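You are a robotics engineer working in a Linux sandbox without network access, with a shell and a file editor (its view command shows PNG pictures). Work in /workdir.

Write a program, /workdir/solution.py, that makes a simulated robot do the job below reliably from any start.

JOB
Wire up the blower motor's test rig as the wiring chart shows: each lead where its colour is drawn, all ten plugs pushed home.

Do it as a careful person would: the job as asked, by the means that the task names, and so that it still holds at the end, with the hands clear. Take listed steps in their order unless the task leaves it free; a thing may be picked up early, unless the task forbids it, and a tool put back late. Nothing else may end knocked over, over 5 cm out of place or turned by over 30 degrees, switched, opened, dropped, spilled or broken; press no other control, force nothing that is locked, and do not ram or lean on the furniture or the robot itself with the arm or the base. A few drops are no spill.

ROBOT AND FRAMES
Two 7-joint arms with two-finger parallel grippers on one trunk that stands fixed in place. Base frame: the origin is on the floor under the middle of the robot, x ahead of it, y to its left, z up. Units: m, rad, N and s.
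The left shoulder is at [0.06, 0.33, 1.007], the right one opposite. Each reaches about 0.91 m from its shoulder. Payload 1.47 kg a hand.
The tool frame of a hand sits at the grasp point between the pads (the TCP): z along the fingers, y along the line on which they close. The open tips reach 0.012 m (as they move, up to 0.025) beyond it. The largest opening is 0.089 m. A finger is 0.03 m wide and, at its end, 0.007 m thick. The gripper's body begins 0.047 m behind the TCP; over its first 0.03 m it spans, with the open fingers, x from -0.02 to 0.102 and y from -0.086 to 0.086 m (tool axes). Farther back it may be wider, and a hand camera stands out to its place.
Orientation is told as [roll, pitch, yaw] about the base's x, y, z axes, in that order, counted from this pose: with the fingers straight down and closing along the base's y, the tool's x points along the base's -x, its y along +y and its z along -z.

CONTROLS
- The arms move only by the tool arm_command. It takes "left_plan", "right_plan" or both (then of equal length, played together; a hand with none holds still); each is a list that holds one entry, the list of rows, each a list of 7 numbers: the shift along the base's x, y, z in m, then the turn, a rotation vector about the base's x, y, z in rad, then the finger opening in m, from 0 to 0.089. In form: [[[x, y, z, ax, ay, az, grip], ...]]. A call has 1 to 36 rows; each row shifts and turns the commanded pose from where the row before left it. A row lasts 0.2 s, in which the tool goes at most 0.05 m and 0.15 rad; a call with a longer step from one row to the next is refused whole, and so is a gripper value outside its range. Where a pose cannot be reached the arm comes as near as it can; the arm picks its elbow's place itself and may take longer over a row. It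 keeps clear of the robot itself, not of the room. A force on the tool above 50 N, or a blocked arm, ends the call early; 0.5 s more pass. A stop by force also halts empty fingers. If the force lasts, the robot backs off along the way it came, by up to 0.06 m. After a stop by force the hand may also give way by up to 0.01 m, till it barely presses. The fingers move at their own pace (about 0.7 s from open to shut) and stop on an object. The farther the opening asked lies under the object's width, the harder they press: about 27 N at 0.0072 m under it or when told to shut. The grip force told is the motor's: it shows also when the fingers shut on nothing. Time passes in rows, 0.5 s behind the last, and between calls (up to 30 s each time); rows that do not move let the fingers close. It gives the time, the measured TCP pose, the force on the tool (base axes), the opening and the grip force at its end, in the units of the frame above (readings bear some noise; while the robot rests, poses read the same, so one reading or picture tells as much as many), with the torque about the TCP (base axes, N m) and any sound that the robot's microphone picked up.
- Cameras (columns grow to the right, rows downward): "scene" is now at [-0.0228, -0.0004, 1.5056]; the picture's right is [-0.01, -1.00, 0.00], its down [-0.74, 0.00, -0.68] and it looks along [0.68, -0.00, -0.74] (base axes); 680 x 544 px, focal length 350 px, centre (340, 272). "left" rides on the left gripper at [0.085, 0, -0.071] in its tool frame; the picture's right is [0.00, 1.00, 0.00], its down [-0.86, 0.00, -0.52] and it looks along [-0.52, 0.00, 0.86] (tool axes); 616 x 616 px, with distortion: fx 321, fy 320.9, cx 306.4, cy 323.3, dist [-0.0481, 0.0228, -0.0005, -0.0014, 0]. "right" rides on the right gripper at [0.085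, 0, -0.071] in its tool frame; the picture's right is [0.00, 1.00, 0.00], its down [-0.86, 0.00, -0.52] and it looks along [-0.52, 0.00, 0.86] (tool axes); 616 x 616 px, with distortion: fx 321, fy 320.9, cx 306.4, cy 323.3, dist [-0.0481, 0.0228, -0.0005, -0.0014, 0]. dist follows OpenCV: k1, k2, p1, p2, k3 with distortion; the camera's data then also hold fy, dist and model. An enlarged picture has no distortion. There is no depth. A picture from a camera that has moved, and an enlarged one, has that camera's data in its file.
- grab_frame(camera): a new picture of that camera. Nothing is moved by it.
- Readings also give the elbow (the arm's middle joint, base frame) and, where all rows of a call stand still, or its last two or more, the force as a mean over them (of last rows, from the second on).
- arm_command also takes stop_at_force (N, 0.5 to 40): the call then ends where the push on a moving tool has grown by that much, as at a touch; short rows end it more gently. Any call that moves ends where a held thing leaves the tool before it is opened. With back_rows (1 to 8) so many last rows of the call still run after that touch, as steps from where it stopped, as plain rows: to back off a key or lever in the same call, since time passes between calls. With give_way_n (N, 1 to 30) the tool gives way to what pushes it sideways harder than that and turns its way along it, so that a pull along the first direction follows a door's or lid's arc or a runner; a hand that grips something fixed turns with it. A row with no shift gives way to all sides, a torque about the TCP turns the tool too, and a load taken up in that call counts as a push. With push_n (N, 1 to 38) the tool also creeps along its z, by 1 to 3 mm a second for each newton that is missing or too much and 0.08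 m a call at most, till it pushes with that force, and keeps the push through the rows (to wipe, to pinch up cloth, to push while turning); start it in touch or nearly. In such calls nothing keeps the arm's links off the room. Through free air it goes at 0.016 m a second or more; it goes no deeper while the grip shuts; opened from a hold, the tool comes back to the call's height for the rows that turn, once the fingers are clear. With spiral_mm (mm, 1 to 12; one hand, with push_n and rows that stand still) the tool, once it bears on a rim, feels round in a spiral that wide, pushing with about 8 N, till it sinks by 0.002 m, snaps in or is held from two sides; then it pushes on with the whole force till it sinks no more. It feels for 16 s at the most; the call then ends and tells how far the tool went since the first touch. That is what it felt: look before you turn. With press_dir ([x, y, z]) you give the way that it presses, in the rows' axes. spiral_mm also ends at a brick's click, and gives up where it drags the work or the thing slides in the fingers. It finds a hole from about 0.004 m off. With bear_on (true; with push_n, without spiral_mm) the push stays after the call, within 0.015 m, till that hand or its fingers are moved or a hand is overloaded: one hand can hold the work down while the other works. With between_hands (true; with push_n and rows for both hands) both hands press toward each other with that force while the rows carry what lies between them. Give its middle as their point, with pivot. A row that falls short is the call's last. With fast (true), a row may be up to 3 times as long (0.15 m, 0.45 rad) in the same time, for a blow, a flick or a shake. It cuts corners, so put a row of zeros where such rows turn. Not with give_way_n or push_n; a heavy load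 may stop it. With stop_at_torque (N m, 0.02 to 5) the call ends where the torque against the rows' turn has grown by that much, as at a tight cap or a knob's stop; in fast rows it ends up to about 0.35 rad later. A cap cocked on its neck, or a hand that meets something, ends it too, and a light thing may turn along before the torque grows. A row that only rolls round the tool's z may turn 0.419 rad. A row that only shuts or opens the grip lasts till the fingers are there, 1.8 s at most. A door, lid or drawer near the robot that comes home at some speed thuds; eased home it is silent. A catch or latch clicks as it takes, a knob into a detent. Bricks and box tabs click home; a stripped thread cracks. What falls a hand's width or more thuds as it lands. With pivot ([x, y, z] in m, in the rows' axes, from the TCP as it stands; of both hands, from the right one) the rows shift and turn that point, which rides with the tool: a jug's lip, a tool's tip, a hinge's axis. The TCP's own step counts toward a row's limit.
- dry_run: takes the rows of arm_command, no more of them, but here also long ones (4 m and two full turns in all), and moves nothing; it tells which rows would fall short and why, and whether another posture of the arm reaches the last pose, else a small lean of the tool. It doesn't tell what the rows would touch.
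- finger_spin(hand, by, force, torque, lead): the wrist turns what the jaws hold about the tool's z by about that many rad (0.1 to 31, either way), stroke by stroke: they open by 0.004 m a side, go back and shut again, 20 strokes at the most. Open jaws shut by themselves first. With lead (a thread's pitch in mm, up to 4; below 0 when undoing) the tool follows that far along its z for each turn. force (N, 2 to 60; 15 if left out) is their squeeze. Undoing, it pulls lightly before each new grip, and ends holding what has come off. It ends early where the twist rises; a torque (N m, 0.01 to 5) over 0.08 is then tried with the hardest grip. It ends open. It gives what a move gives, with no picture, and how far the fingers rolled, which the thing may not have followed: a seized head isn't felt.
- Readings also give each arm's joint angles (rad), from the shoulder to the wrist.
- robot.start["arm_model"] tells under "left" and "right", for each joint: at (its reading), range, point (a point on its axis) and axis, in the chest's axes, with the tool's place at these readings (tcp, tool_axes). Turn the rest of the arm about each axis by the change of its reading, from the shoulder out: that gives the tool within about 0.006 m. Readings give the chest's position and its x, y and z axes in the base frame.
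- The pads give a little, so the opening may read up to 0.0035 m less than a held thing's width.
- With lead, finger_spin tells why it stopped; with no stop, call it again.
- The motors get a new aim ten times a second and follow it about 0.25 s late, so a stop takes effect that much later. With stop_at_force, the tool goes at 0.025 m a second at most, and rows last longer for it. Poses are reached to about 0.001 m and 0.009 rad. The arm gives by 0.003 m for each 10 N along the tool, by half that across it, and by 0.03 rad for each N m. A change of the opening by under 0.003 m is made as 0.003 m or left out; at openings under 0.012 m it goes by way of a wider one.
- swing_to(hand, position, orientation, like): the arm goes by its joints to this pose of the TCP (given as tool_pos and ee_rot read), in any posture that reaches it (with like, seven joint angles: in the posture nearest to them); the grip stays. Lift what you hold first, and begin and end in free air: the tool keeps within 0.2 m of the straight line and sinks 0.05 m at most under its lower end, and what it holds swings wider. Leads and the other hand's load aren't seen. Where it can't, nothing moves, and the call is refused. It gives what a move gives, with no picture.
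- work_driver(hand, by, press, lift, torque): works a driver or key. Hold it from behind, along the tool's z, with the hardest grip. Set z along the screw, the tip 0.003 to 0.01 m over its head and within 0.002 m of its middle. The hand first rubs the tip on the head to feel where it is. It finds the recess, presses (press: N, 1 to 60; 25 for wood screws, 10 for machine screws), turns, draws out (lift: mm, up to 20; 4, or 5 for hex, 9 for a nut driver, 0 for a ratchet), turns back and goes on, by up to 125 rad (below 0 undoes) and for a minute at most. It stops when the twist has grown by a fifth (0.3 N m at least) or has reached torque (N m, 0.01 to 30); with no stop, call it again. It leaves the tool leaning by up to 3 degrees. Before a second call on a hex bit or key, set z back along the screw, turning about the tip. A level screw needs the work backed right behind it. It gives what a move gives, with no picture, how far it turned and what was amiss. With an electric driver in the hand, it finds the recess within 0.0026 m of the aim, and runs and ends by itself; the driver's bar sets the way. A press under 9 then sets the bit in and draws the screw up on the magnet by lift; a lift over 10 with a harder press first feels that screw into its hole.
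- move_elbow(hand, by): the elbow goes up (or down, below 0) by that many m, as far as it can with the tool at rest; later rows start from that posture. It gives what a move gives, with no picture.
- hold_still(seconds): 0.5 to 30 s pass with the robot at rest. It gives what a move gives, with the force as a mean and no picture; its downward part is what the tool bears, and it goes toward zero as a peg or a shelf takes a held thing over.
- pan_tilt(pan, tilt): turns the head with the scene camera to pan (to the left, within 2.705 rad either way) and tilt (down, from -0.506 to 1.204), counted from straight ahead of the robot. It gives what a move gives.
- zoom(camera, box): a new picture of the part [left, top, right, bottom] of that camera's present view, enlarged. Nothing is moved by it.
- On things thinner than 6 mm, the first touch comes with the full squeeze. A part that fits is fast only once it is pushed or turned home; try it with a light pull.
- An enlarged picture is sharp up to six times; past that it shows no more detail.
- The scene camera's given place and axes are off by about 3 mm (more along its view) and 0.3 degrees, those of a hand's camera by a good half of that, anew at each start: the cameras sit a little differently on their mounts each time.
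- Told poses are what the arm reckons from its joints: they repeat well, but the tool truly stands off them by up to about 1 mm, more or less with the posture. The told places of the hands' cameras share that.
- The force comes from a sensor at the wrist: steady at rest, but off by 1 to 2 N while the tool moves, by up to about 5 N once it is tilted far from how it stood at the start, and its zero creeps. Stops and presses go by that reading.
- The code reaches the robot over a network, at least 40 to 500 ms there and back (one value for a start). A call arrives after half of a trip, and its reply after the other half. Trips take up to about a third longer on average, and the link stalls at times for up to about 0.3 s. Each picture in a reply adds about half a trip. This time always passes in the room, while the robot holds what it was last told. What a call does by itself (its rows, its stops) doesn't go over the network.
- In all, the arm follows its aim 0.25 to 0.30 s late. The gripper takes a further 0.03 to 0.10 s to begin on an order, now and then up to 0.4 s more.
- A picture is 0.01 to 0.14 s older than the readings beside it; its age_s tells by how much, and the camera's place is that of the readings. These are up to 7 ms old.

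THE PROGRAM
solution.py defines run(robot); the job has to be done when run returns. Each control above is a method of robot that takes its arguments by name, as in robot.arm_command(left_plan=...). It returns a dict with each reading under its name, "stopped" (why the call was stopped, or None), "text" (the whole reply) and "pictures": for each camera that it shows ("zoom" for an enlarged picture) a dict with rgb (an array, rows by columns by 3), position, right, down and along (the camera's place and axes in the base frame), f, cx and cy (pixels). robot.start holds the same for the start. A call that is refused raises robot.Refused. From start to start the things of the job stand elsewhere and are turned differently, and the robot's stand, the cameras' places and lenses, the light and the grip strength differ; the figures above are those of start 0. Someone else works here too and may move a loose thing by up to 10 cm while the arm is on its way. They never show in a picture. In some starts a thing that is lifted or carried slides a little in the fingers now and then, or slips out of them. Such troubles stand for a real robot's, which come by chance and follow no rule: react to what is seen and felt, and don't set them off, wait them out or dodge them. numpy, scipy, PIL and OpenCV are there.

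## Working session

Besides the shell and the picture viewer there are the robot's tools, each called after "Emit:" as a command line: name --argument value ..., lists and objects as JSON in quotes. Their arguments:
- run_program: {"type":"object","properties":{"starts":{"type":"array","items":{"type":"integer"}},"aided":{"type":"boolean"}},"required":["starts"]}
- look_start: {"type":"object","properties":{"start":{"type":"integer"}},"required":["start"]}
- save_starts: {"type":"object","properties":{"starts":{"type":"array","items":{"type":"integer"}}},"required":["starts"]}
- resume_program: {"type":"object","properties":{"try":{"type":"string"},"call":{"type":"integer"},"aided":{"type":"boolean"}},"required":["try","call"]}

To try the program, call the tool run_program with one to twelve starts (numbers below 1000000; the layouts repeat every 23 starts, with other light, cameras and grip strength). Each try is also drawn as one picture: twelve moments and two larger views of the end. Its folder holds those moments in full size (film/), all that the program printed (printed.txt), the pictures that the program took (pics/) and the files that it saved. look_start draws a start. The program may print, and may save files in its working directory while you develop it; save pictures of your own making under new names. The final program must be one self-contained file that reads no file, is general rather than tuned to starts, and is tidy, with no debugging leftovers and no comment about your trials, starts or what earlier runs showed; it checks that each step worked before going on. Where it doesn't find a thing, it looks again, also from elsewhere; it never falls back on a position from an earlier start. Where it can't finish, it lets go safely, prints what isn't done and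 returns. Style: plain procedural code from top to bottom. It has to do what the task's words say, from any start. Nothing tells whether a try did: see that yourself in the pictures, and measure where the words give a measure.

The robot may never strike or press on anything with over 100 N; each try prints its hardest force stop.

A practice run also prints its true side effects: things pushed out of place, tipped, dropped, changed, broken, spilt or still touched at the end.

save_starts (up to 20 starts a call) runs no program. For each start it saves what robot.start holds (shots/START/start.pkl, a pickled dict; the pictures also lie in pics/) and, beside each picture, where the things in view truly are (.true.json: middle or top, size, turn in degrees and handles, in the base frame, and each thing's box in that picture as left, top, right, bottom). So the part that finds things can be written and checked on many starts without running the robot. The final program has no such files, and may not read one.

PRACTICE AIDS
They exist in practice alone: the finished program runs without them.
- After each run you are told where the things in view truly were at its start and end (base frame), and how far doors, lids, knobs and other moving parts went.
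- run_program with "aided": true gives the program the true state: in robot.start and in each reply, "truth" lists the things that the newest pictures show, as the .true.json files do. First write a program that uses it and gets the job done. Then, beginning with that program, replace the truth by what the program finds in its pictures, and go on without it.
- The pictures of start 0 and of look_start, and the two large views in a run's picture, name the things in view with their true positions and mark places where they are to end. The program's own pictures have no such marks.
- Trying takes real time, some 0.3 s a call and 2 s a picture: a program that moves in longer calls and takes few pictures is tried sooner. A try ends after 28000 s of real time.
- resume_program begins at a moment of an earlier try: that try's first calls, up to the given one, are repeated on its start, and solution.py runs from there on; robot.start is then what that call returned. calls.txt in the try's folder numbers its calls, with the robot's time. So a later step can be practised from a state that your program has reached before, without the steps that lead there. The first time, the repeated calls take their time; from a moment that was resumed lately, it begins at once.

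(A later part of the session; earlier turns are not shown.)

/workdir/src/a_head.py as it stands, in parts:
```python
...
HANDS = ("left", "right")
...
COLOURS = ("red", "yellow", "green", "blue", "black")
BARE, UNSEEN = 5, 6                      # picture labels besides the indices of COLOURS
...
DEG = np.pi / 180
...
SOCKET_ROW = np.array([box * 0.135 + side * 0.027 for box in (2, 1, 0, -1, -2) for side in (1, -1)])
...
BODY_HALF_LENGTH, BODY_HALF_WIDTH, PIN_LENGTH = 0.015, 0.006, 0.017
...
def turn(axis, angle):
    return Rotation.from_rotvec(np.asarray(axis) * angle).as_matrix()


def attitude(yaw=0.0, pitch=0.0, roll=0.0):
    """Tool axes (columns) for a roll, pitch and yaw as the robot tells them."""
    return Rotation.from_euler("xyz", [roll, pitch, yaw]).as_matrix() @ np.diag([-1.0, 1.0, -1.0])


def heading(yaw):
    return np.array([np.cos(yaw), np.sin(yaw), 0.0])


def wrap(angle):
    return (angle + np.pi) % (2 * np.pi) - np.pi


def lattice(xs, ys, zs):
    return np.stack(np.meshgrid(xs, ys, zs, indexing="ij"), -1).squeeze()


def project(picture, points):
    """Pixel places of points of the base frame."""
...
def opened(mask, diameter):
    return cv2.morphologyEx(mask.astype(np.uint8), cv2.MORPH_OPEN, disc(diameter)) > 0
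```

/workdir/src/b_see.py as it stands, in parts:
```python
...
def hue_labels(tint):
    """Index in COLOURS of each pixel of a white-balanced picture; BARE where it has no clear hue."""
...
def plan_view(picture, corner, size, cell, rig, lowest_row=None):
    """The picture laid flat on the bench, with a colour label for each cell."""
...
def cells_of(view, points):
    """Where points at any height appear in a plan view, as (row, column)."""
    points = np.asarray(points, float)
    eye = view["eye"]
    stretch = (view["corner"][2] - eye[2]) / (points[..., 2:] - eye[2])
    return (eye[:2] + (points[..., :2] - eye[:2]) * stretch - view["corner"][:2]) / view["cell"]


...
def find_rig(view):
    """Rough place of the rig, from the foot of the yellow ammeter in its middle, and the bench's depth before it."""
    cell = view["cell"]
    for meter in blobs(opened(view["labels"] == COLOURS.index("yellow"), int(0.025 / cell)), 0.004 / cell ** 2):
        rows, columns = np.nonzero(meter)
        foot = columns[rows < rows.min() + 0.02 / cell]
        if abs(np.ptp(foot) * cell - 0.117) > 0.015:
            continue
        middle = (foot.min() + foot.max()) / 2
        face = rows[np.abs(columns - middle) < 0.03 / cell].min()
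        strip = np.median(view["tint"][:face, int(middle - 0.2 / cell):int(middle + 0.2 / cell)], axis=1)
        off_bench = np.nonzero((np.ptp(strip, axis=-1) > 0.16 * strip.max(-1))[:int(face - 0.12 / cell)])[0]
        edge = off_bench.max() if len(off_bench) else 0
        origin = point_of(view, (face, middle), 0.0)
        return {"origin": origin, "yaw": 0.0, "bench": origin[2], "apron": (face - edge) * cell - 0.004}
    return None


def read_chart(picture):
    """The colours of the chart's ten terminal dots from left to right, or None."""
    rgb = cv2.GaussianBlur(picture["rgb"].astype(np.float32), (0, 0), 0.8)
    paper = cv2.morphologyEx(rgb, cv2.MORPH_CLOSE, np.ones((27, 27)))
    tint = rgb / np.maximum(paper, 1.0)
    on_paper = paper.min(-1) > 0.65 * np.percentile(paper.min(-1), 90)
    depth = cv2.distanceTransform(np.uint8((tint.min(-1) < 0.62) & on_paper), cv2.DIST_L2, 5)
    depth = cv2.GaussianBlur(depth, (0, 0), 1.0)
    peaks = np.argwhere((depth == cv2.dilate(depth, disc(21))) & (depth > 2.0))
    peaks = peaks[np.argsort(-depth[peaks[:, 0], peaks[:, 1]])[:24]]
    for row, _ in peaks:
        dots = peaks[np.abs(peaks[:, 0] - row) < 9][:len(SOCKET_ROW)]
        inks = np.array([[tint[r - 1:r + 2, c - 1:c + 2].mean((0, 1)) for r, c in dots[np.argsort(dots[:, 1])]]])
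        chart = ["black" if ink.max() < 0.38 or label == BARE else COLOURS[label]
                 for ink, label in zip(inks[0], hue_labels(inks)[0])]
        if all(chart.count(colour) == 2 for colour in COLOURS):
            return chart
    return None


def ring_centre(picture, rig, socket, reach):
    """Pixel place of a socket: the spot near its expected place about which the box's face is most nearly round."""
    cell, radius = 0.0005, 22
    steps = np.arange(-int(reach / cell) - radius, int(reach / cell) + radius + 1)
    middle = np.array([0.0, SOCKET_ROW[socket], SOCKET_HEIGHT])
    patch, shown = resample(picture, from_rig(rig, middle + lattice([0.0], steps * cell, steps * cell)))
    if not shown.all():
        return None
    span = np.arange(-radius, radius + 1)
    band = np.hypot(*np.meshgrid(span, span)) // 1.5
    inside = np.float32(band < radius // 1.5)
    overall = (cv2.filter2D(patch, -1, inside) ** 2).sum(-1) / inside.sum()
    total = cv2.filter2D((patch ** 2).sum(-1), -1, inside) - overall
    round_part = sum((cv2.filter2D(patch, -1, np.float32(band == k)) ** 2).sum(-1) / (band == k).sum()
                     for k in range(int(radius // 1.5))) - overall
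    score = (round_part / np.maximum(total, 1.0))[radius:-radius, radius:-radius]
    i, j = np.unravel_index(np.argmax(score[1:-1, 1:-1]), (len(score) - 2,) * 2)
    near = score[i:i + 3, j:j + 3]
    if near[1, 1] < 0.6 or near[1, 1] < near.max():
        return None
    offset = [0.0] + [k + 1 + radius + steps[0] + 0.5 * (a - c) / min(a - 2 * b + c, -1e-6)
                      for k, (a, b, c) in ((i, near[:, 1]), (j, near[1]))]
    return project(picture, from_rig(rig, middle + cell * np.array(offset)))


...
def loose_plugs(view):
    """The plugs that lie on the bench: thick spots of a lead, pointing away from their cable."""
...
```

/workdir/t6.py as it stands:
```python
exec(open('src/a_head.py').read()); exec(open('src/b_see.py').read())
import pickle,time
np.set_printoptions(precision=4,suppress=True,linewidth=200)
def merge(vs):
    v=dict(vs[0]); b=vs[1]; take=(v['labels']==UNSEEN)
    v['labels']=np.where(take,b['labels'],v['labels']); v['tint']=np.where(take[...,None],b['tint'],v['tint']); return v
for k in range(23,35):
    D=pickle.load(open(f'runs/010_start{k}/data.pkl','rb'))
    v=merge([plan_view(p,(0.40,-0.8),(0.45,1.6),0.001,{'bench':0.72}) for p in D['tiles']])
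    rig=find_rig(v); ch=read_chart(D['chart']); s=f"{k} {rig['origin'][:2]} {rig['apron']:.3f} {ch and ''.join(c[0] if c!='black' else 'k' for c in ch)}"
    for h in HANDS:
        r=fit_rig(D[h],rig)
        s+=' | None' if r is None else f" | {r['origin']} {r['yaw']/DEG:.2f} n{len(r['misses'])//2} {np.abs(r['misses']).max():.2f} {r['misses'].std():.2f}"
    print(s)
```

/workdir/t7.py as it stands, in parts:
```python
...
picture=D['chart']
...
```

```bash
cd /workdir; python3 - <<'E'
s=open('src/b_see.py').read()
old=s[s.index('def read_chart'):s.index('def ring_centre')]
new='''def read_chart(picture):
    """The colours of the chart's ten terminal dots from left to right, or None."""
    rgb = cv2.GaussianBlur(picture["rgb"].astype(np.float32), (0, 0), 0.8)
    tint = rgb / np.maximum(cv2.morphologyEx(rgb, cv2.MORPH_CLOSE, np.ones((27, 27))), 1.0)
    for size in (7, 9, 11, 5):
        _, _, stats, centres = cv2.connectedComponentsWithStats(np.uint8(opened(tint.min(-1) < 0.6, size)))
        width, height = stats[:, cv2.CC_STAT_WIDTH], stats[:, cv2.CC_STAT_HEIGHT]
        spots = np.round(centres[(width < 3 * size) & (np.abs(width - height) < 0.5 * width)]).astype(int)
        spots = spots[np.argsort(spots[:, 0])]
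        for row in spots[:, 1]:
            dots = spots[np.abs(spots[:, 1] - row) < size]
            inks = tint[None, dots[:, 1], dots[:, 0]]
            chart = ["black" if ink.max() < 0.45 else (*COLOURS, None)[label]
                     for ink, label in zip(inks[0], hue_labels(inks)[0])]
            if len(chart) == len(SOCKET_ROW) and all(chart.count(colour) == 2 for colour in COLOURS):
                return chart
    return None


'''
s=s.replace(old,new)
s=s.replace("(np.ptp(strip, axis=-1) > 0.16 * strip.max(-1))[:int(face - 0.12 / cell)]","(np.ptp(strip, axis=-1) > 0.16 * strip.max(-1))[:int(face - 0.18 / cell)]")
open('src/b_see.py','w').write(s)
E
python3 t6.py; cat > t8.py <<'E'
exec(open('src/a_head.py').read()); exec(open('src/b_see.py').read())
import pickle
for k in (1,4,5,15,17,22): print(read_chart(pickle.load(open(f'runs/009_start{k}/chart.pkl','rb'))))
E
python3 t8.py
```

```text
23 [0.69   0.0165] 0.225 ryrkygkbgb | [0.6907 0.0095 0.7213] -0.04 n19 0.38 0.17 | [0.6871 0.0107 0.7217] 0.04 n19 0.47 0.21
24 [ 0.688  -0.0845] 0.224 ryrkygkbgb | [ 0.6877 -0.0905  0.7208] 0.14 n20 0.82 0.37 | [ 0.6884 -0.0917  0.7199] -0.16 n21 1.14 0.36
25 [0.685 0.011] 0.224 ryrkygkbgb | [0.6896 0.0082 0.7173] 0.02 n19 0.37 0.17 | [0.6902 0.0099 0.7216] -0.03 n19 0.33 0.14
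26 [0.684 0.013] 0.221 ryrkygkbgb | [0.6929 0.011  0.7171] 0.03 n19 0.80 0.34 | [0.6889 0.0118 0.7181] 0.02 n19 0.79 0.27
27 [ 0.686  -0.0935] 0.221 ryrkygkbgb | [ 0.6895 -0.0902  0.7205] 0.03 n20 0.66 0.26 | [ 0.6901 -0.0919  0.7182] 0.02 n21 0.89 0.51
28 [0.687  0.0095] 0.222 ryrkygkbgb | [0.6882 0.0118 0.719 ] 0.04 n19 0.61 0.32 | [0.688  0.0093 0.7211] 0.02 n19 0.51 0.27
29 [0.696  0.0595] 0.225 ryrkygkbgb | [0.6895 0.0622 0.7203] 0.16 n20 0.87 0.30 | [0.689  0.0611 0.7214] -0.10 n19 0.38 0.19
30 [0.694 0.112] 0.223 ryrkygkbgb | [0.6884 0.1095 0.7211] 0.04 n22 0.66 0.31 | [0.6888 0.1103 0.7184] -0.11 n20 1.12 0.44
31 [0.688  0.1075] 0.223 ryrkygkbgb | [0.693  0.1082 0.7147] -0.00 n22 1.37 0.43 | [0.6871 0.1082 0.7202] -0.02 n20 0.35 0.17
32 [0.69   0.0535] 0.224 ryrkygkbgb | [0.6916 0.0579 0.7192] -0.12 n20 0.75 0.28 | [0.6922 0.0602 0.7221] -0.12 n19 0.77 0.33
33 [0.679 0.007] 0.220 ryrkygkbgb | [0.6899 0.0094 0.7206] -0.13 n19 0.64 0.23 | [0.6905 0.0089 0.7186] -0.01 n19 0.48 0.22
34 [0.695  0.0615] 0.224 ryrkygkbgb | [0.6886 0.0603 0.7233] 0.03 n20 1.38 0.56 | [0.6855 0.0591 0.7222] 0.05 n19 0.38 0.17
['red', 'yellow', 'red', 'black', 'yellow', 'green', 'black', 'blue', 'green', 'blue']
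['red', 'yellow', 'red', 'black', 'yellow', 'green', 'black', 'blue', 'green', 'blue']
['red', 'yellow', 'red', 'black', 'yellow', 'green', 'black', 'blue', 'green', 'blue']
['red', 'yellow', 'red', 'black', 'yellow', 'green', 'black', 'blue', 'green', 'blue']
['red', 'yellow', 'red', 'black', 'yellow', 'green', 'black', 'blue', 'green', 'blue']
['red', 'yellow', 'red', 'black', 'yellow', 'green', 'black', 'blue', 'green', 'blue']
```

```bash
cd /workdir; cat > t9.py <<'E'
exec(open('src/a_head.py').read()); exec(open('src/b_see.py').read())
import pickle
ims=[]
for k in (1,4,5,17,22):
  for nm in ('hand_left0','hand_left1','hand_right0','hand_right1'):
    p=pickle.load(open(f'runs/009_start{k}/{nm}.pkl','rb'))
    h=nm[5:-1]; tcp=np.array(p['state'][h+'_tool_pos'])
    t=min([t for t in p['truth'] if t['name'].endswith('plug')],key=lambda t:np.linalg.norm(t['centre']-tcp))
    im=p['rgb'][...,::-1].copy()
    im=(255*(im/255.)**0.7).astype(np.uint8)
    ims.append(im[60:580,200:420])
    if k==1: print(t)
ims=np.array(ims).reshape(2,10,520,220,3)
cv2.imwrite('v/a.png',np.vstack([np.hstack(r) for r in ims]))
E
python3 t9.py
```

```text
{'name': 'green plug', 'centre': [0.541, 0.322, 0.767], 'size': [0.012, 0.012, 0.047], 'yaw': -2.0, 'tilt': 91, 'foot_top_z': [0.76, 0.773]}
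{'name': 'green plug', 'centre': [0.6, 0.3, 0.767], 'size': [0.012, 0.012, 0.047], 'yaw': -90.0, 'tilt': 91, 'foot_top_z': [0.761, 0.774]}
{'name': 'black plug', 'centre': [0.592, -0.519, 0.767], 'size': [0.012, 0.012, 0.047], 'yaw': -179.0, 'tilt': 90, 'foot_top_z': [0.761, 0.773]}
{'name': 'black plug', 'centre': [0.598, -0.301, 0.769], 'size': [0.012, 0.012, 0.047], 'yaw': -90.0, 'tilt': 90, 'foot_top_z': [0.762, 0.775]}
```

View /workdir/v/a.png

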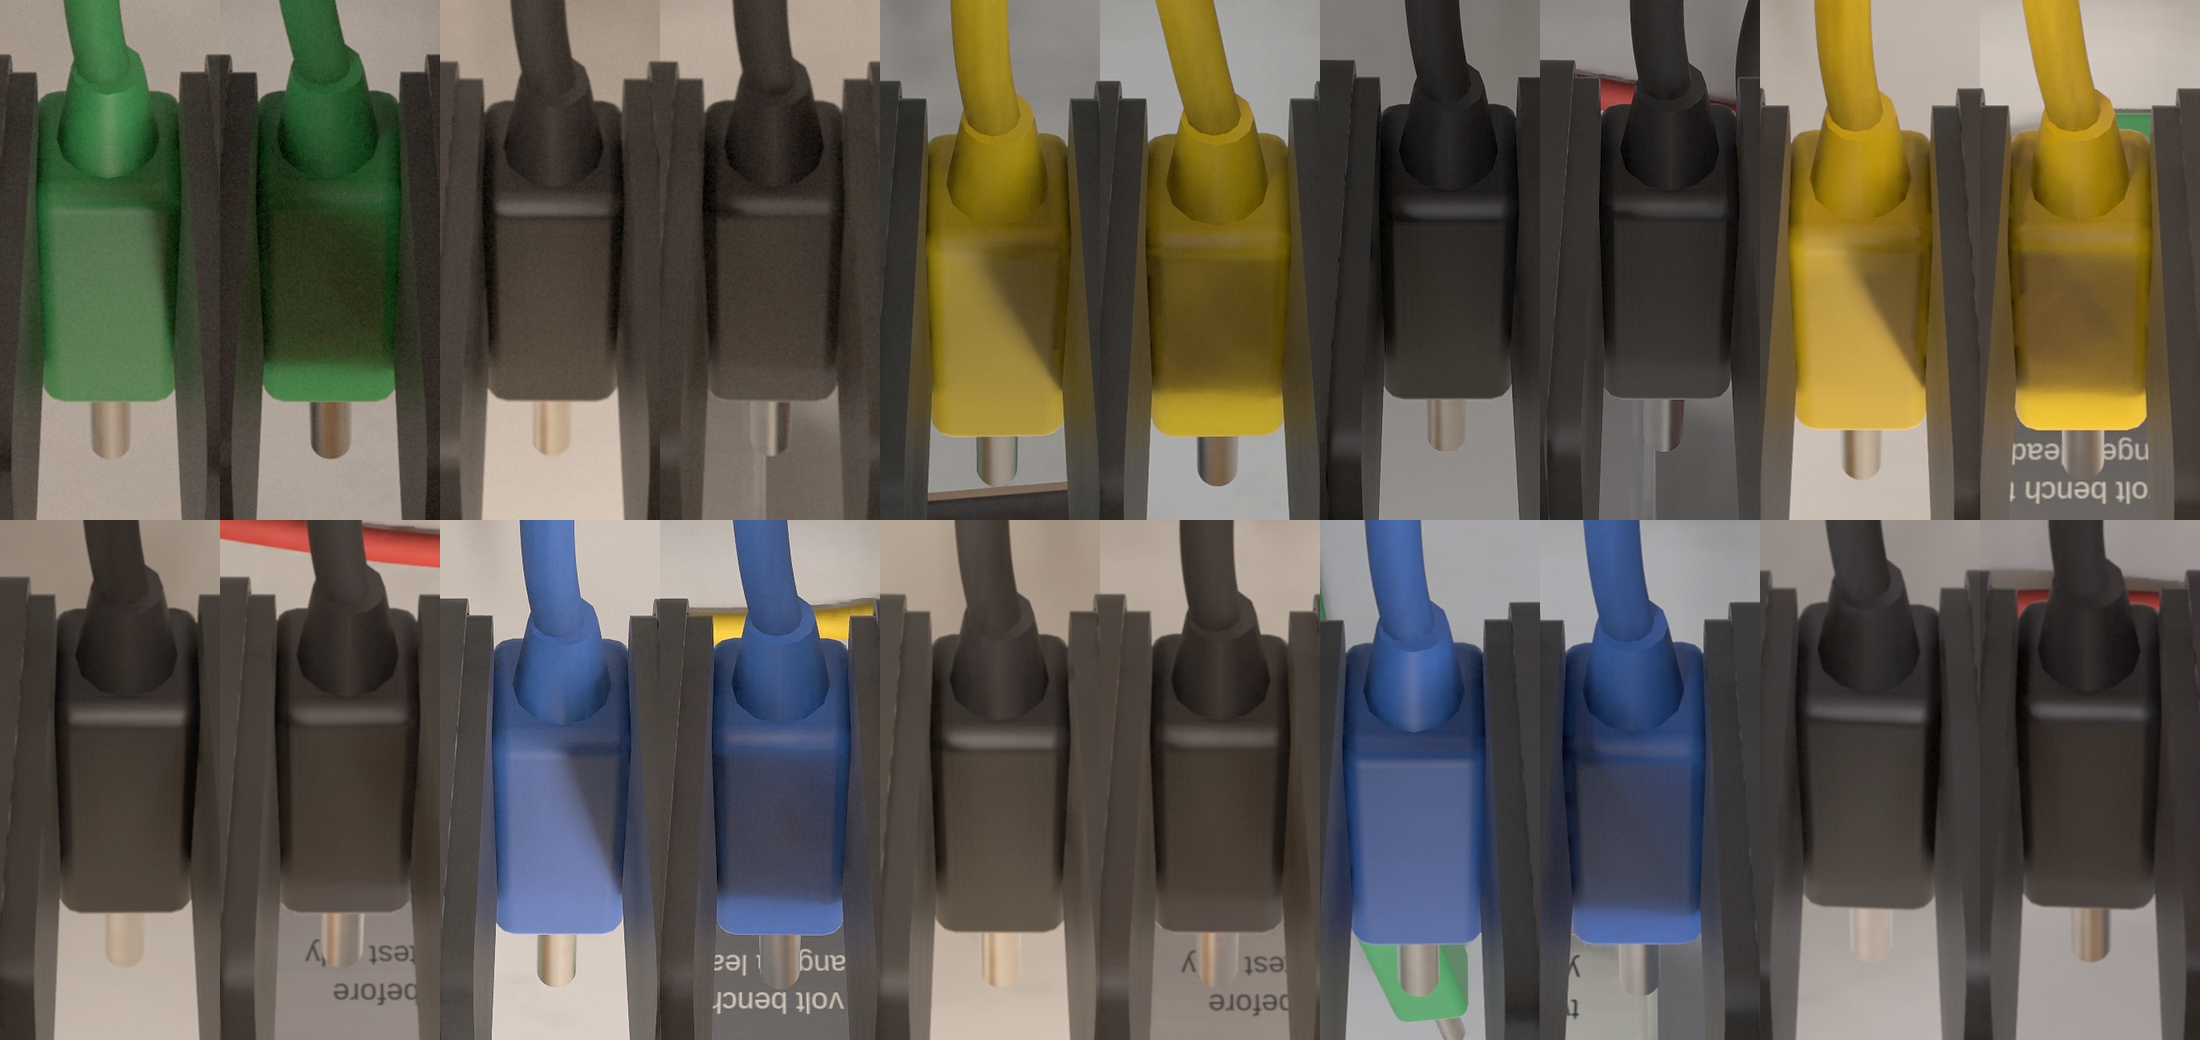

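```bash
cd /workdir; ls runs | tr '\n' ' '; sed -n '/^def run/,$p' runs/008*/solution.py | head -60; tail -n 22 runs/008*/printed.txt | cut -c1-200; grep -h -A3 "dry" runs/003_start0/printed.txt | cut -c1-400 | head
```

```text
003_start0 004_start0 005_start0 006_start0 007_start0 008_start0 009_start1 009_start15 009_start17 009_start22 009_start4 009_start5 010_start23 010_start24 010_start25 010_start26 010_start27 010_start28 010_start29 010_start30 010_start31 010_start32 010_start33 010_start34 def run(robot):
    upd(robot.start); h='left'
    upd(robot.hold_still(seconds=0.5))
    sock=np.array([0.6905,0.2529,0.7648]); p,R=pose(h)
    pin=np.array([-0.0127,0,0.0248])+0.0235*np.array([-np.cos(0.24),0,np.sin(0.175)])
    for k,(off,dp) in enumerate([((0,0,0),0),((0,0.001,0.001),6),((0,0,-0.001),-6),((0,0,0),10)]):
        print('-----',off,dp)
        R=ori(0,-np.radians(12+dp-2)); p0=sock-[0.004,0,0]+off-R@pin
        move(robot,h,p0,R,0.0,step=0.005); move(robot,h,p0,R,0.0); print(tp('yellow',h))
        upd(robot.hold_still(seconds=0.6)); F0=np.array(S[h+'_contact_force']); T0=np.array(S[h+'_ft_torque'])
        print(drive(robot,h,sock,1,F0,T0,pin))
        if not drive(robot,h,sock,-1,F0,T0,pin): break
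   18 d=20.2 F=[-36.2   1.7   1. ] M=[0.   0.23 0.01] [0.007, -0.201, -0.003] [0.667, 0.253, 0.756] 100 None
False
   0 d=20.2 F=[-36.2   1.7   1. ] M=[0.   0.23 0.01] [0.007, -0.201, -0.003] [0.667, 0.253, 0.756] 100 None
   1 d=20.1 F=[-28.8   0.4  -1.5] M=[ 0.    0.12 -0.  ] [0.003, -0.18, -0.007] [0.667, 0.253, 0.756] 99 None
   2 d=20.1 F=[-24.   -0.3  -3.4] M=[ 0.    0.05 -0.  ] [0.003, -0.178, -0.005] [0.667, 0.253, 0.756] 99 None
   3 d=20.0 F=[-18.3  -0.8  -4.3] M=[0.   0.02 0.01] [0.004, -0.185, -0.005] [0.667, 0.253, 0.757] 99 None
   4 d=20.1 F=[-18.5  -0.8  -3.3] M=[0.   0.04 0.02] [0.004, -0.187, -0.005] [0.667, 0.253, 0.757] 99 None
   5 d=19.9 F=[-12.4  -1.3  -4.1] M=[ 0.   -0.01  0.02] [0.0, -0.19, -0.009] [0.667, 0.253, 0.757] 100 None
   6 d=19.9 F=[-13.6  -0.2  -2.6] M=[0.   0.01 0.01] [0.002, -0.19, -0.009] [0.667, 0.253, 0.757] 100 None
   7 d=19.9 F=[-7.6 -0.8 -2.4] M=[ 0.   -0.04  0.01] [0.002, -0.199, -0.003] [0.667, 0.253, 0.758] 100 None
   8 d=20.1 F=[-3.8 -1.  -1.1] M=[ 0.   -0.05  0.03] [0.0, -0.206, 0.0] [0.667, 0.254, 0.76] 100 None
   9 d=19.4 F=[-0.4  0.3  0. ] M=[ 0.   -0.08 -0.02] [0.002, -0.211, 0.002] [0.666, 0.255, 0.761] 101 None
   10 d=17.5 F=[-0.2  0.2  0.1] M=[ 0.   -0.03 -0.02] [0.002, -0.22, 0.0] [0.664, 0.255, 0.76] 101 None
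   11 d=14.5 F=[-0.2  0.1  0. ] M=[ 0.   -0.04 -0.01] [0.002, -0.22, 0.002] [0.661, 0.255, 0.76] 101 None
   12 d=12.4 F=[-0.2  0.2  0.1] M=[ 0.   -0.02 -0.01] [0.002, -0.22, 0.002] [0.659, 0.255, 0.76] 101 None
   13 d=10.0 F=[-0.1  0.1  0.1] M=[ 0.   -0.01 -0.  ] [0.002, -0.22, 0.002] [0.657, 0.255, 0.76] 101 None
   14 d=7.0 F=[-0.1  0.1  0.2] M=[ 0. -0. -0.] [0.002, -0.22, 0.002] [0.654, 0.255, 0.76] 101 None
   15 d=4.9 F=[-0.2  0.2  0.2] M=[ 0.   -0.03 -0.01] [0.002, -0.22, 0.002] [0.652, 0.255, 0.76] 101 None
   16 d=2.3 F=[-0.1  0.1  0.1] M=[ 0.   -0.02 -0.  ] [0.002, -0.22, 0.002] [0.649, 0.255, 0.76] 101 None
   17 d=-0.4 F=[-0.3  0.2  0. ] M=[ 0.   -0.05 -0.02] [0.002, -0.22, 0.002] [0.646, 0.255, 0.76] 101 None
   18 d=-2.5 F=[-0.1  0.2  0.3] M=[ 0.    0.01 -0.01] [0.002, -0.22, 0.002] [0.644, 0.255, 0.76] 101 None
   19 d=-4.8 F=[0.  0.3 0.3] M=[ 0.    0.01 -0.02] [0.002, -0.22, 0.0] [0.642, 0.255, 0.76] 101 None
```

```bash
cd /workdir; sed -n '/^def drive/,/^def run/p' runs/008*/solution.py; head -n 48 runs/008*/printed.txt | cut -c1-130 | awk 'NR<=22 || NR>36'; grep -h "fall short" runs/00*/printed.txt | cut -c1-500 | head -3
```

```text
def drive(robot,h,sock,sign,F0,T0,pin):
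    ax=np.array([1.,0,0]); last=0
    for i in range(30):
        p,R=pose(h); F=np.array(S[h+'_contact_force'])-F0; T=np.array(S[h+'_ft_torque'])-T0
        depth=(p+R@pin-sock)@ax
        r=sock+ax*max(depth,0)/2-p; M=T-np.cross(r,F); M[0]=0
        lat=F-ax*(F@ax); push=-F@ax*sign
        print(f'   {i} d={depth*1000:.1f} F={F.round(1)} M={M.round(2)}',S[h+'_ee_rot'],tplug('yellow',p)['centre'],tplug('yellow',p)['tilt'],S.get('heard'))
        if sign>0 and S.get('heard'): S['heard']=None; return True
        if sign<0 and depth<-0.004: return True
        if push>32: return False
        adv=0.0025 if np.linalg.norm(lat)<4 else 0.0005
        d=ax*adv*sign+np.clip(lat*[0,0.00015,0.00022],-0.0015,0.0015)
        w=np.clip(0.12*np.sign(M)*np.maximum(abs(M)-0.03,0),-0.02,0.02)
        d=d-np.cross(w,r)
        S['heard']=None
        upd(robot.arm_command(left_plan=[[[*map(float,d),*map(float,w),0.]]+[[0]*7]*2]))
def run(robot):
----- (0, 0, 0) 0
c=[0.663, 0.253, 0.764] yaw=-90.0 tilt=90 intool=[-0.0131  0.0001  0.0248]
   0 d=-4.7 F=[0. 0. 0.] M=[0. 0. 0.] [0.0, -0.18, 0.002] [0.663, 0.253, 0.764] 90 None
   1 d=-1.7 F=[0.2 0.1 0.2] M=[ 0.    0.05 -0.  ] [0.0, -0.18, 0.002] [0.666, 0.253, 0.764] 90 None
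   2 d=0.3 F=[-0.3  0.1  0.3] M=[ 0.   -0.02 -0.  ] [0.002, -0.171, 0.001] [0.668, 0.253, 0.764] 90 None
   3 d=0.6 F=[-7.2  1.3  3.4] M=[ 0.    0.   -0.01] [0.004, -0.166, 0.002] [0.668, 0.253, 0.765] 89 None
   4 d=4.0 F=[-3.3  0.5  1.5] M=[ 0.   -0.01  0.  ] [0.002, -0.167, 0.002] [0.672, 0.253, 0.765] 89 None
   5 d=6.9 F=[-2.8 -0.1  0. ] M=[ 0.   -0.01  0.  ] [0.002, -0.166, 0.002] [0.674, 0.253, 0.765] 89 None
   6 d=9.2 F=[-2.9  0.1  1. ] M=[ 0.    0.02 -0.01] [0.002, -0.17, 0.002] [0.677, 0.253, 0.765] 89 None
   7 d=10.2 F=[-7.5  0.8  1.6] M=[ 0.   -0.04  0.  ] [0.002, -0.164, 0.002] [0.678, 0.253, 0.765] 89 None
   8 d=11.0 F=[-10.9   1.7   2.7] M=[ 0.   -0.01 -0.01] [0.003, -0.161, 0.002] [0.678, 0.253, 0.765] 89 None
   9 d=11.6 F=[-15.8   2.5   4.5] M=[ 0.   -0.02 -0.02] [0.005, -0.157, 0.002] [0.679, 0.253, 0.765] 89 None
   10 d=11.7 F=[-13.9   1.1   2.3] M=[ 0.   -0.02 -0.01] [0.003, -0.155, 0.0] [0.679, 0.253, 0.765] 89 None
   11 d=11.8 F=[-19.6   1.8   3.4] M=[ 0.   -0.06 -0.03] [0.005, -0.148, -0.001] [0.679, 0.253, 0.765] 88 None
   12 d=16.2 F=[-14.1   0.9   0.5] M=[ 0.   -0.02 -0.01] [0.005, -0.155, -0.004] [0.683, 0.253, 0.765] 89 snap
True
   0 d=16.2 F=[-14.1   0.9   0.5] M=[ 0.   -0.02 -0.01] [0.005, -0.155, -0.004] [0.683, 0.253, 0.765] 89 None
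   1 d=16.2 F=[-8.8  0.  -2.1] M=[ 0.   -0.03 -0.  ] [0.005, -0.159, -0.004] [0.683, 0.253, 0.765] 90 None
   2 d=16.2 F=[-2.1 -1.4 -6. ] M=[ 0.    0.02 -0.01] [0.003, -0.164, -0.003] [0.683, 0.253, 0.765] 90 None
   3 d=16.1 F=[-4.3 -0.9 -2.9] M=[ 0.    0.01 -0.  ] [0.003, -0.166, -0.003] [0.683, 0.253, 0.765] 90 None
   4 d=16.2 F=[ 3.4 -2.8 -6.3] M=[ 0.    0.05 -0.03] [0.0, -0.173, 0.0] [0.683, 0.253, 0.765] 90 None
   5 d=16.1 F=[ 2.2 -2.4 -4.6] M=[ 0.    0.05 -0.02] [0.0, -0.175, 0.002] [0.683, 0.253, 0.765] 90 None
   3 d=2.5 F=[-2.9 -0.8 -1.6] M=[ 0.   -0.02  0.01] [-0.005, -0.27, 0.002] [0.67, 0.253, 0.763] 96 None
   4 d=3.3 F=[-8.4  0.7  2.2] M=[0.   0.02 0.01] [-0.003, -0.27, 0.004] [0.671, 0.253, 0.763] 96 None
   5 d=4.1 F=[-11.2   0.5   2.1] M=[0.   0.02 0.  ] [-0.004, -0.267, 0.002] [0.672, 0.253, 0.763] 96 None
   6 d=4.5 F=[-17.1   1.2   4.1] M=[0.   0.01 0.  ] [-0.003, -0.262, 0.002] [0.672, 0.253, 0.763] 96 None
   7 d=4.8 F=[-16.8   0.9   2.4] M=[ 0.   -0.01 -0.01] [-0.003, -0.26, 0.002] [0.672, 0.253, 0.763] 95 None
   8 d=5.1 F=[-21.7   1.3   4.1] M=[0.   0.02 0.01] [-0.002, -0.257, 0.0] [0.672, 0.253, 0.763] 95 None
   9 d=5.2 F=[-22.7   1.4   3.4] M=[0.   0.06 0.  ] [-0.002, -0.253, 0.0] [0.673, 0.253, 0.763] 95 None
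   10 d=5.6 F=[-25.7   1.9   3.3] M=[ 0.    0.09 -0.01] [0.0, -0.246, 0.0] [0.673, 0.253, 0.763] 95 None
   11 d=6.9 F=[-28.6   1.4   4.2] M=[0.   0.12 0.02] [0.002, -0.232, -0.004] [0.674, 0.253, 0.764] 94 None
   12 d=7.7 F=[-27.2   1.1   2.2] M=[0.   0.11 0.03] [-0.002, -0.224, -0.004] [0.674, 0.253, 0.764] 94 None
   13 d=9.2 F=[-28.    1.2   1.9] M=[ 0.    0.12 -0.03] [0.002, -0.211, 0.0] [0.676, 0.253, 0.764] 93 None
   14 d=17.9 F=[-12.9  -1.8  -4.2] M=[0.   0.1  0.03] [-0.005, -0.211, -0.003] [0.683, 0.253, 0.765] 92 snap
{'stopped': None, 'text': 'right hand would fall short: row 1 (row 1: joint 1 at its end (1 is at the shoulder); short by 0.179 m and 0.0 rad; no clear posture reaches the last pose from here)', 'right hand would fall short': 'row 1 (row 1: joint 1 at its end (1 is at the shoulder); short by 0.179 m and 0.0 rad; no clear posture reaches the last pose from here)', 'truth': [{'name': 'green test lead', 'centre': [0.66, 0.305, 0.723], 'corners': [[0.669, 0.459, 0.726], [0.649, 0.151, 0.726], [0.649
```

```bash
cd /workdir; cat > src/b2_plug.py <<'E'


# ---------------------------------------------------------------- seeing a plug from near by

def plug_axes(yaw, pitch=0.0, roll=0.0):
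    """Columns: the way the pin points, the plug's left, its up. Pitch lifts the pin."""
    return turn(Z, yaw) @ turn(Y, -pitch) @ turn(X, roll)


def plug_outline(view, place, yaw, pitch, bloat):
    """Corner points, in a plan view's cells, of a plug's rounded body and of the sleeve behind it."""
    signs = lattice([-1, 1], [-1, 1], [-1, 1]).reshape(-1, 1, 3)
    half = np.array([BODY_HALF_LENGTH, BODY_HALF_WIDTH, BODY_HALF_WIDTH]) + bloat
    body = (signs * (half - 0.001 * (1 - np.eye(3)))).reshape(-1, 3)
    ring = np.stack([np.zeros(8), np.cos(np.arange(8) * np.pi / 4), np.sin(np.arange(8) * np.pi / 4)], -1)
    sleeve = np.concatenate([ring * (0.0042 + bloat) - X * 0.015, ring * (0.0027 + bloat) - X * 0.025])
    axes = plug_axes(yaw, pitch)
    return [cells_of(view, place + part @ axes.T) for part in (body, sleeve)]


def paint(parts, corner, size):
    canvas = np.zeros((size, size), np.uint8)
    for part in parts:
        cv2.fillConvexPoly(canvas, cv2.convexHull(np.int32((part - corner)[:, ::-1] * 16)), 1, shift=4)
    return canvas


def fit_plug(views, plug):
    """Fits a plug's pose to its colour in several plan views. Adds how well it fits and how much of it is covered."""
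    own, size, patches = COLOURS.index(plug["colour"]), 200, []
    for view in views:
        corner = np.round(cells_of(view, plug["place"])).astype(int) - size // 2
        padded = np.pad(view["labels"], size, constant_values=UNSEEN)
        start = np.clip(corner + size, 0, np.array(padded.shape) - size)
        labels = padded[start[0]:start[0] + size, start[1]:start[1] + size]
        weight = cv2.GaussianBlur(np.float32(labels == own) - np.float32(labels == BARE), (0, 0), 1.2)
        patches.append((view, corner, labels, weight))
    bench = views[0]["corner"][2]
    unit = np.array([0.001, 0.001, 0.001, 3 * DEG, 3 * DEG, 0.0003])
    ray = np.mean([view["eye"] for view in views], 0) - plug["place"]

    def pose(values):
        x, y, rise, yaw, pitch, bloat = values * unit
        return plug["place"] + np.array([x, y, 0.0]) + ray * rise / ray[2], plug["yaw"] + yaw, pitch, bloat

    def cost(values):
        place, yaw, pitch, bloat = pose(values)
        sunk = max(0.0, bench + BODY_HALF_WIDTH + BODY_HALF_LENGTH * abs(np.sin(pitch)) - place[2] - 0.001)
        score = sum((paint(plug_outline(view, place, yaw, pitch, bloat), corner, size) * weight).sum()
                    for view, corner, _, weight in patches)
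        return -score / len(views) + 20 * (sunk / 0.001) ** 2 + values[4] ** 2 + 5 * max(0.0, abs(values[5]) - 2) ** 2

    values = np.zeros(6)
    for spread in (3.0, 1.5):
        simplex = values + spread * np.vstack([np.zeros(6), np.eye(6)])
        values = minimize(cost, values, method="Nelder-Mead",
                          options={"initial_simplex": simplex, "xatol": 0.1, "fatol": 1.0, "maxfev": 300}).x
    place, yaw, pitch, _ = pose(values)
    shares = []
    for view, corner, labels, _ in patches:
        inside = labels[paint(plug_outline(view, place, yaw, pitch, -0.001), corner, size) > 0]
        shares.append(np.bincount(inside, minlength=UNSEEN + 1) / max(1, len(inside)))
    shares = np.array(shares)
    return dict(plug, place=place, yaw=wrap(yaw), pitch=pitch, seen=shares[:, own].mean(), bare=shares[:, BARE].max(),
                covered=np.median(shares[:, :BARE].sum(1) - shares[:, own]))


def run_length(share):
    """How many of the first entries of a profile are high, if it is taken as one step from 1 to 0."""
    return int(np.argmax(np.cumsum(np.r_[0.0, share - 0.5])))


def measure_hold(picture, colour, hold):
    """Where the plug sits between the fingers, from an enlarged picture of the hand's own camera, or None.

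    The rows of the body's two ends and of the pin's tip give its place and pitch in the plane of the fingers.
    """
    tcp, axes = picture["tool"]
    marks = np.array([[0.0144, 0, 0.0056], [-0.0146, 0, -0.0053], [0.0310, 0, 0.0012]])

    def mark_pixels(change, side=0.0):
        frame = hold["turn"].T @ turn(Y, -change[2])
        return project(picture, tcp + (hold["offset"] + [change[0], side, change[1]] + marks @ frame.T) @ axes.T)

    (column, front), (_, rear), _ = np.round(mark_pixels(np.zeros(3))).astype(int)
    per_mm = abs(mark_pixels(np.zeros(3), 0.001)[0, 0] - mark_pixels(np.zeros(3))[0, 0])
    rgb = cv2.GaussianBlur(picture["rgb"].astype(np.float32), (0, 0), 1.2)
    tint = rgb / np.maximum(np.median(rgb[:40], (0, 1)), 1.0)
    labels, grey = hue_labels(tint), tint.mean(-1)
    own = (labels == BARE) & (grey < 0.55) if colour == "black" else labels == COLOURS.index(colour)
    middle, half = (front + rear) // 2, int(9 * per_mm)
    if not 0 < middle < len(rgb) - 20 * per_mm or not 14 * per_mm < column < rgb.shape[1] - 14 * per_mm:
        return None
    lower = np.minimum(grey[middle:], 0.7)
    columns = np.arange(column - int(4.5 * per_mm), column + int(4.5 * per_mm))
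    column = min(columns, key=lambda c: np.abs(lower[:, c - half:c] - lower[:, c + half:c:-1]).mean())

    def strip(near, far, side):
        return column + side * np.arange(int(near * per_mm), int(far * per_mm))

    front = middle + run_length(own[middle:, np.r_[strip(2.6, 4.0, 1), strip(2.6, 4.0, -1)]].mean(1)) - 0.5
    rear = middle - min(run_length(own[middle::-1, strip(4.1, 4.9, side)].mean(1)) for side in (1, -1)) + 0.5
    beyond = tint[int(front + 0.5 * per_mm):int(front + 10 * per_mm)]
    if len(beyond) < 5 * per_mm:
        return None
    sides = [beyond[:, strip(2.3, 3.0, side)].mean(1, keepdims=True) for side in (-1, 1)]
    across = np.arange(-int(1.9 * per_mm), int(1.9 * per_mm) + 1)
    pin = beyond[:, column + across] - (sides[0] + sides[1]) / 2
    sample = pin[:int(per_mm)].mean(0)
    likeness = np.clip((pin * sample).sum((1, 2)) / max((sample ** 2).sum(), 1e-6), 0, 1)
    length = run_length(likeness)
    tip = int(front + 0.5 * per_mm) + length - 0.5
    if np.abs(likeness - (np.arange(len(likeness)) < length)).mean() > 0.2 or length < 1.5 * per_mm:
        return None

    def misses(change):
        front_miss, rear_miss, tip_miss = mark_pixels(change)[:, 1] - [front, rear, tip]
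        return np.r_[front_miss / 1.5, rear_miss / 1.5, (tip_miss - front_miss) / 2.5,
                     change / [0.004, 0.002, 8 * DEG]]

    fit = least_squares(misses, np.zeros(3), x_scale=[0.001, 0.001, 0.05])
    if fit.cost > 12:
        return None
    side = (column - mark_pixels(fit.x)[0, 0]) / per_mm * 0.001
    return dict(hold, offset=hold["offset"] + [fit.x[0], side, fit.x[1]], turn=turn(Y, fit.x[2]) @ hold["turn"],
                rows=(front, rear, tip, column), cost=fit.cost)
E
cat > t10.py <<'E'
for f in ('a_head','b_see','b2_plug'): exec(open(f'src/{f}.py').read())
import pickle,time
np.set_printoptions(precision=1,suppress=True,linewidth=200)
RIG={1:-0.09,4:-0.09,5:0.01,15:0.01,17:0.01,22:0.11}
for k in RIG:
  rig={'origin':np.array([0.69,RIG[k],0.72]),'yaw':0,'bench':0.72,'apron':0.21}
  for h in HANDS:
    P=[pickle.load(open(f'runs/009_start{k}/{nm}_{h}.pkl','rb')) for nm in ('top','hover')]
    tcp=np.array(P[1]['state'][h+'_tool_pos'])
    t=min([t for t in P[1]['truth'] if t['name'].endswith('plug')],key=lambda t:np.linalg.norm(t['centre']-tcp))
    col=t['name'].split()[0]; yaw=(t['yaw']+90)*DEG; c=np.array(t['centre'])-heading(yaw)*0.0085
    t0=time.time()
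    V=[plan_view(p,c[:2]-0.12,(0.24,0.24),0.0005,rig,352) for p in P]
    q=min([q for q in loose_plugs(V[0]) if q['colour']==col],key=lambda q:np.linalg.norm(q['place']-c))
    f=fit_plug(V,q)
    s=f"{k} {h[0]} {col[:3]} blob{(q['place']-c)*1e3} fit{(f['place']-c)*1e3} yaw{wrap(f['yaw']-yaw)/DEG:.1f} p{f['pitch']/DEG:.1f} {f['seen']:.2f} {f['bare']:.2f} {f['covered']:.2f} {time.time()-t0:.1f}s"
    for i in (0,1):
        p=pickle.load(open(f'runs/009_start{k}/hand_{h}{i}.pkl','rb'))
        r,pt,y=p['state'][h+'_ee_rot']; p['tool']=(np.array(p['state'][h+'_tool_pos']),attitude(y,pt,r))
        t=min([t for t in p['truth'] if t['name'].endswith('plug')],key=lambda t:np.linalg.norm(t['centre']-p['tool'][0]))
        Rp=plug_axes((t['yaw']+90)*DEG,(t['tilt']-90)*DEG); c=t['centre']-Rp[:,0]*0.0085
        off=p['tool'][1].T@(c-p['tool'][0])
        m=measure_hold(p,col,{'offset':np.array([-0.0045,0,0.0245]),'turn':attitude(0,-12*DEG)})
        if m is None: s+=' | None'; continue
        ax=p['tool'][1]@m['turn'].T
        s+=f" | {(m['offset']-off)*1e3} dp{np.arcsin(ax[2,0])/DEG-(t['tilt']-90):.1f} c{m['cost']:.1f}"
    print(s)
E
python3 t10.py
```

```text
1 l gre blob[ 1.1 -3.7  0. ] fit[ 0.9 -3.1  0.2] yaw0.7 p2.4 1.00 0.00 0.00 0.2s | [0.2 0.2 1.9] dp2.2 c0.3 | None
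1 r bla blob[0.9 0.9 0. ] fit[ 0.7  0.8 -1. ] yaw0.4 p-0.1 1.00 0.00 0.00 0.2s | [-1.8  1.1  4. ] dp3.1 c3.2 | [-3.5  1.2  4.4] dp3.2 c3.4
4 l yel blob[-1.5 -2.   0. ] fit[-1.2 -1.5  1.2] yaw-0.2 p3.0 1.00 0.00 0.00 0.1s | [-0.2  0.7 -0.4] dp1.2 c0.6 | [-1.   0.5  0. ] dp2.3 c0.6
4 r bla blob[ 2.5 -0.8  0. ] fit[ 2.1 -0.1 -1. ] yaw0.1 p-0.9 1.00 0.00 0.00 0.1s | [-3.1  2.2  4.3] dp2.0 c4.1 | [-2.8  1.1  5.2] dp1.8 c5.3
5 l yel blob[ 1.3 -0.3  0. ] fit[ 1.5 -0.1  1.5] yaw0.2 p2.9 1.00 0.00 0.00 0.2s | [-1.3 -1.4  0.2] dp1.7 c0.5 | [ 1.4 -2.  -3.9] dp-2.0 c4.6
5 r bla blob[1.1 3.2 0. ] fit[ 0.9  2.6 -0.6] yaw-0.6 p1.9 1.00 0.00 0.00 0.2s | [-1.6  1.5  2.9] dp2.1 c1.2 | [-0.4  0.8  2.5] dp1.3 c0.7
15 l blu blob[ 0.1 -2.4  0. ] fit[ 0.4 -2.  -0.4] yaw-0.5 p0.6 1.00 0.00 0.00 0.2s | [-0.8 -0.7  1.8] dp0.7 c1.4 | [ 3.5 -0.4 -2.1] dp-2.5 c2.2
15 r bla blob[1.3 0.8 0. ] fit[ 0.9  0.5 -0.5] yaw0.8 p1.2 1.00 0.00 0.00 0.2s | [-3.   1.2  4.8] dp2.4 c2.4 | [-1.9  0.3  2. ] dp0.3 c0.8
17 l blu blob[-0.6  1.   0. ] fit[-0.6  1.6 -0.9] yaw0.8 p0.4 1.00 0.00 0.00 0.2s | [-3.2  1.4  2.8] dp0.7 c2.2 | [-1.6  1.1  1.5] dp-1.0 c0.6
17 r bla blob[ 0.6 -0.7  0. ] fit[ 0.7 -1.3  0.6] yaw1.2 p3.7 0.96 0.02 0.00 0.2s | [-4.5  1.3  3.3] dp1.7 c3.8 | [-1.7  0.   1. ] dp-0.6 c0.7
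22 l blu blob[ 1.2 -0.4  0. ] fit[ 0.9 -0.1  1.6] yaw0.1 p2.7 0.99 0.00 0.00 0.2s | [-2.8 -0.3  1.2] dp2.0 c0.5 | None
22 r bla blob[-0.5  3.2  0. ] fit[-0.9  2.6 -0.1] yaw0.4 p-3.3 0.99 0.02 0.00 0.2s | [-0.1 -0.4  2.4] dp1.1 c0.4 | [-1.4 -0.3  3.3] dp2.0 c1.4
```

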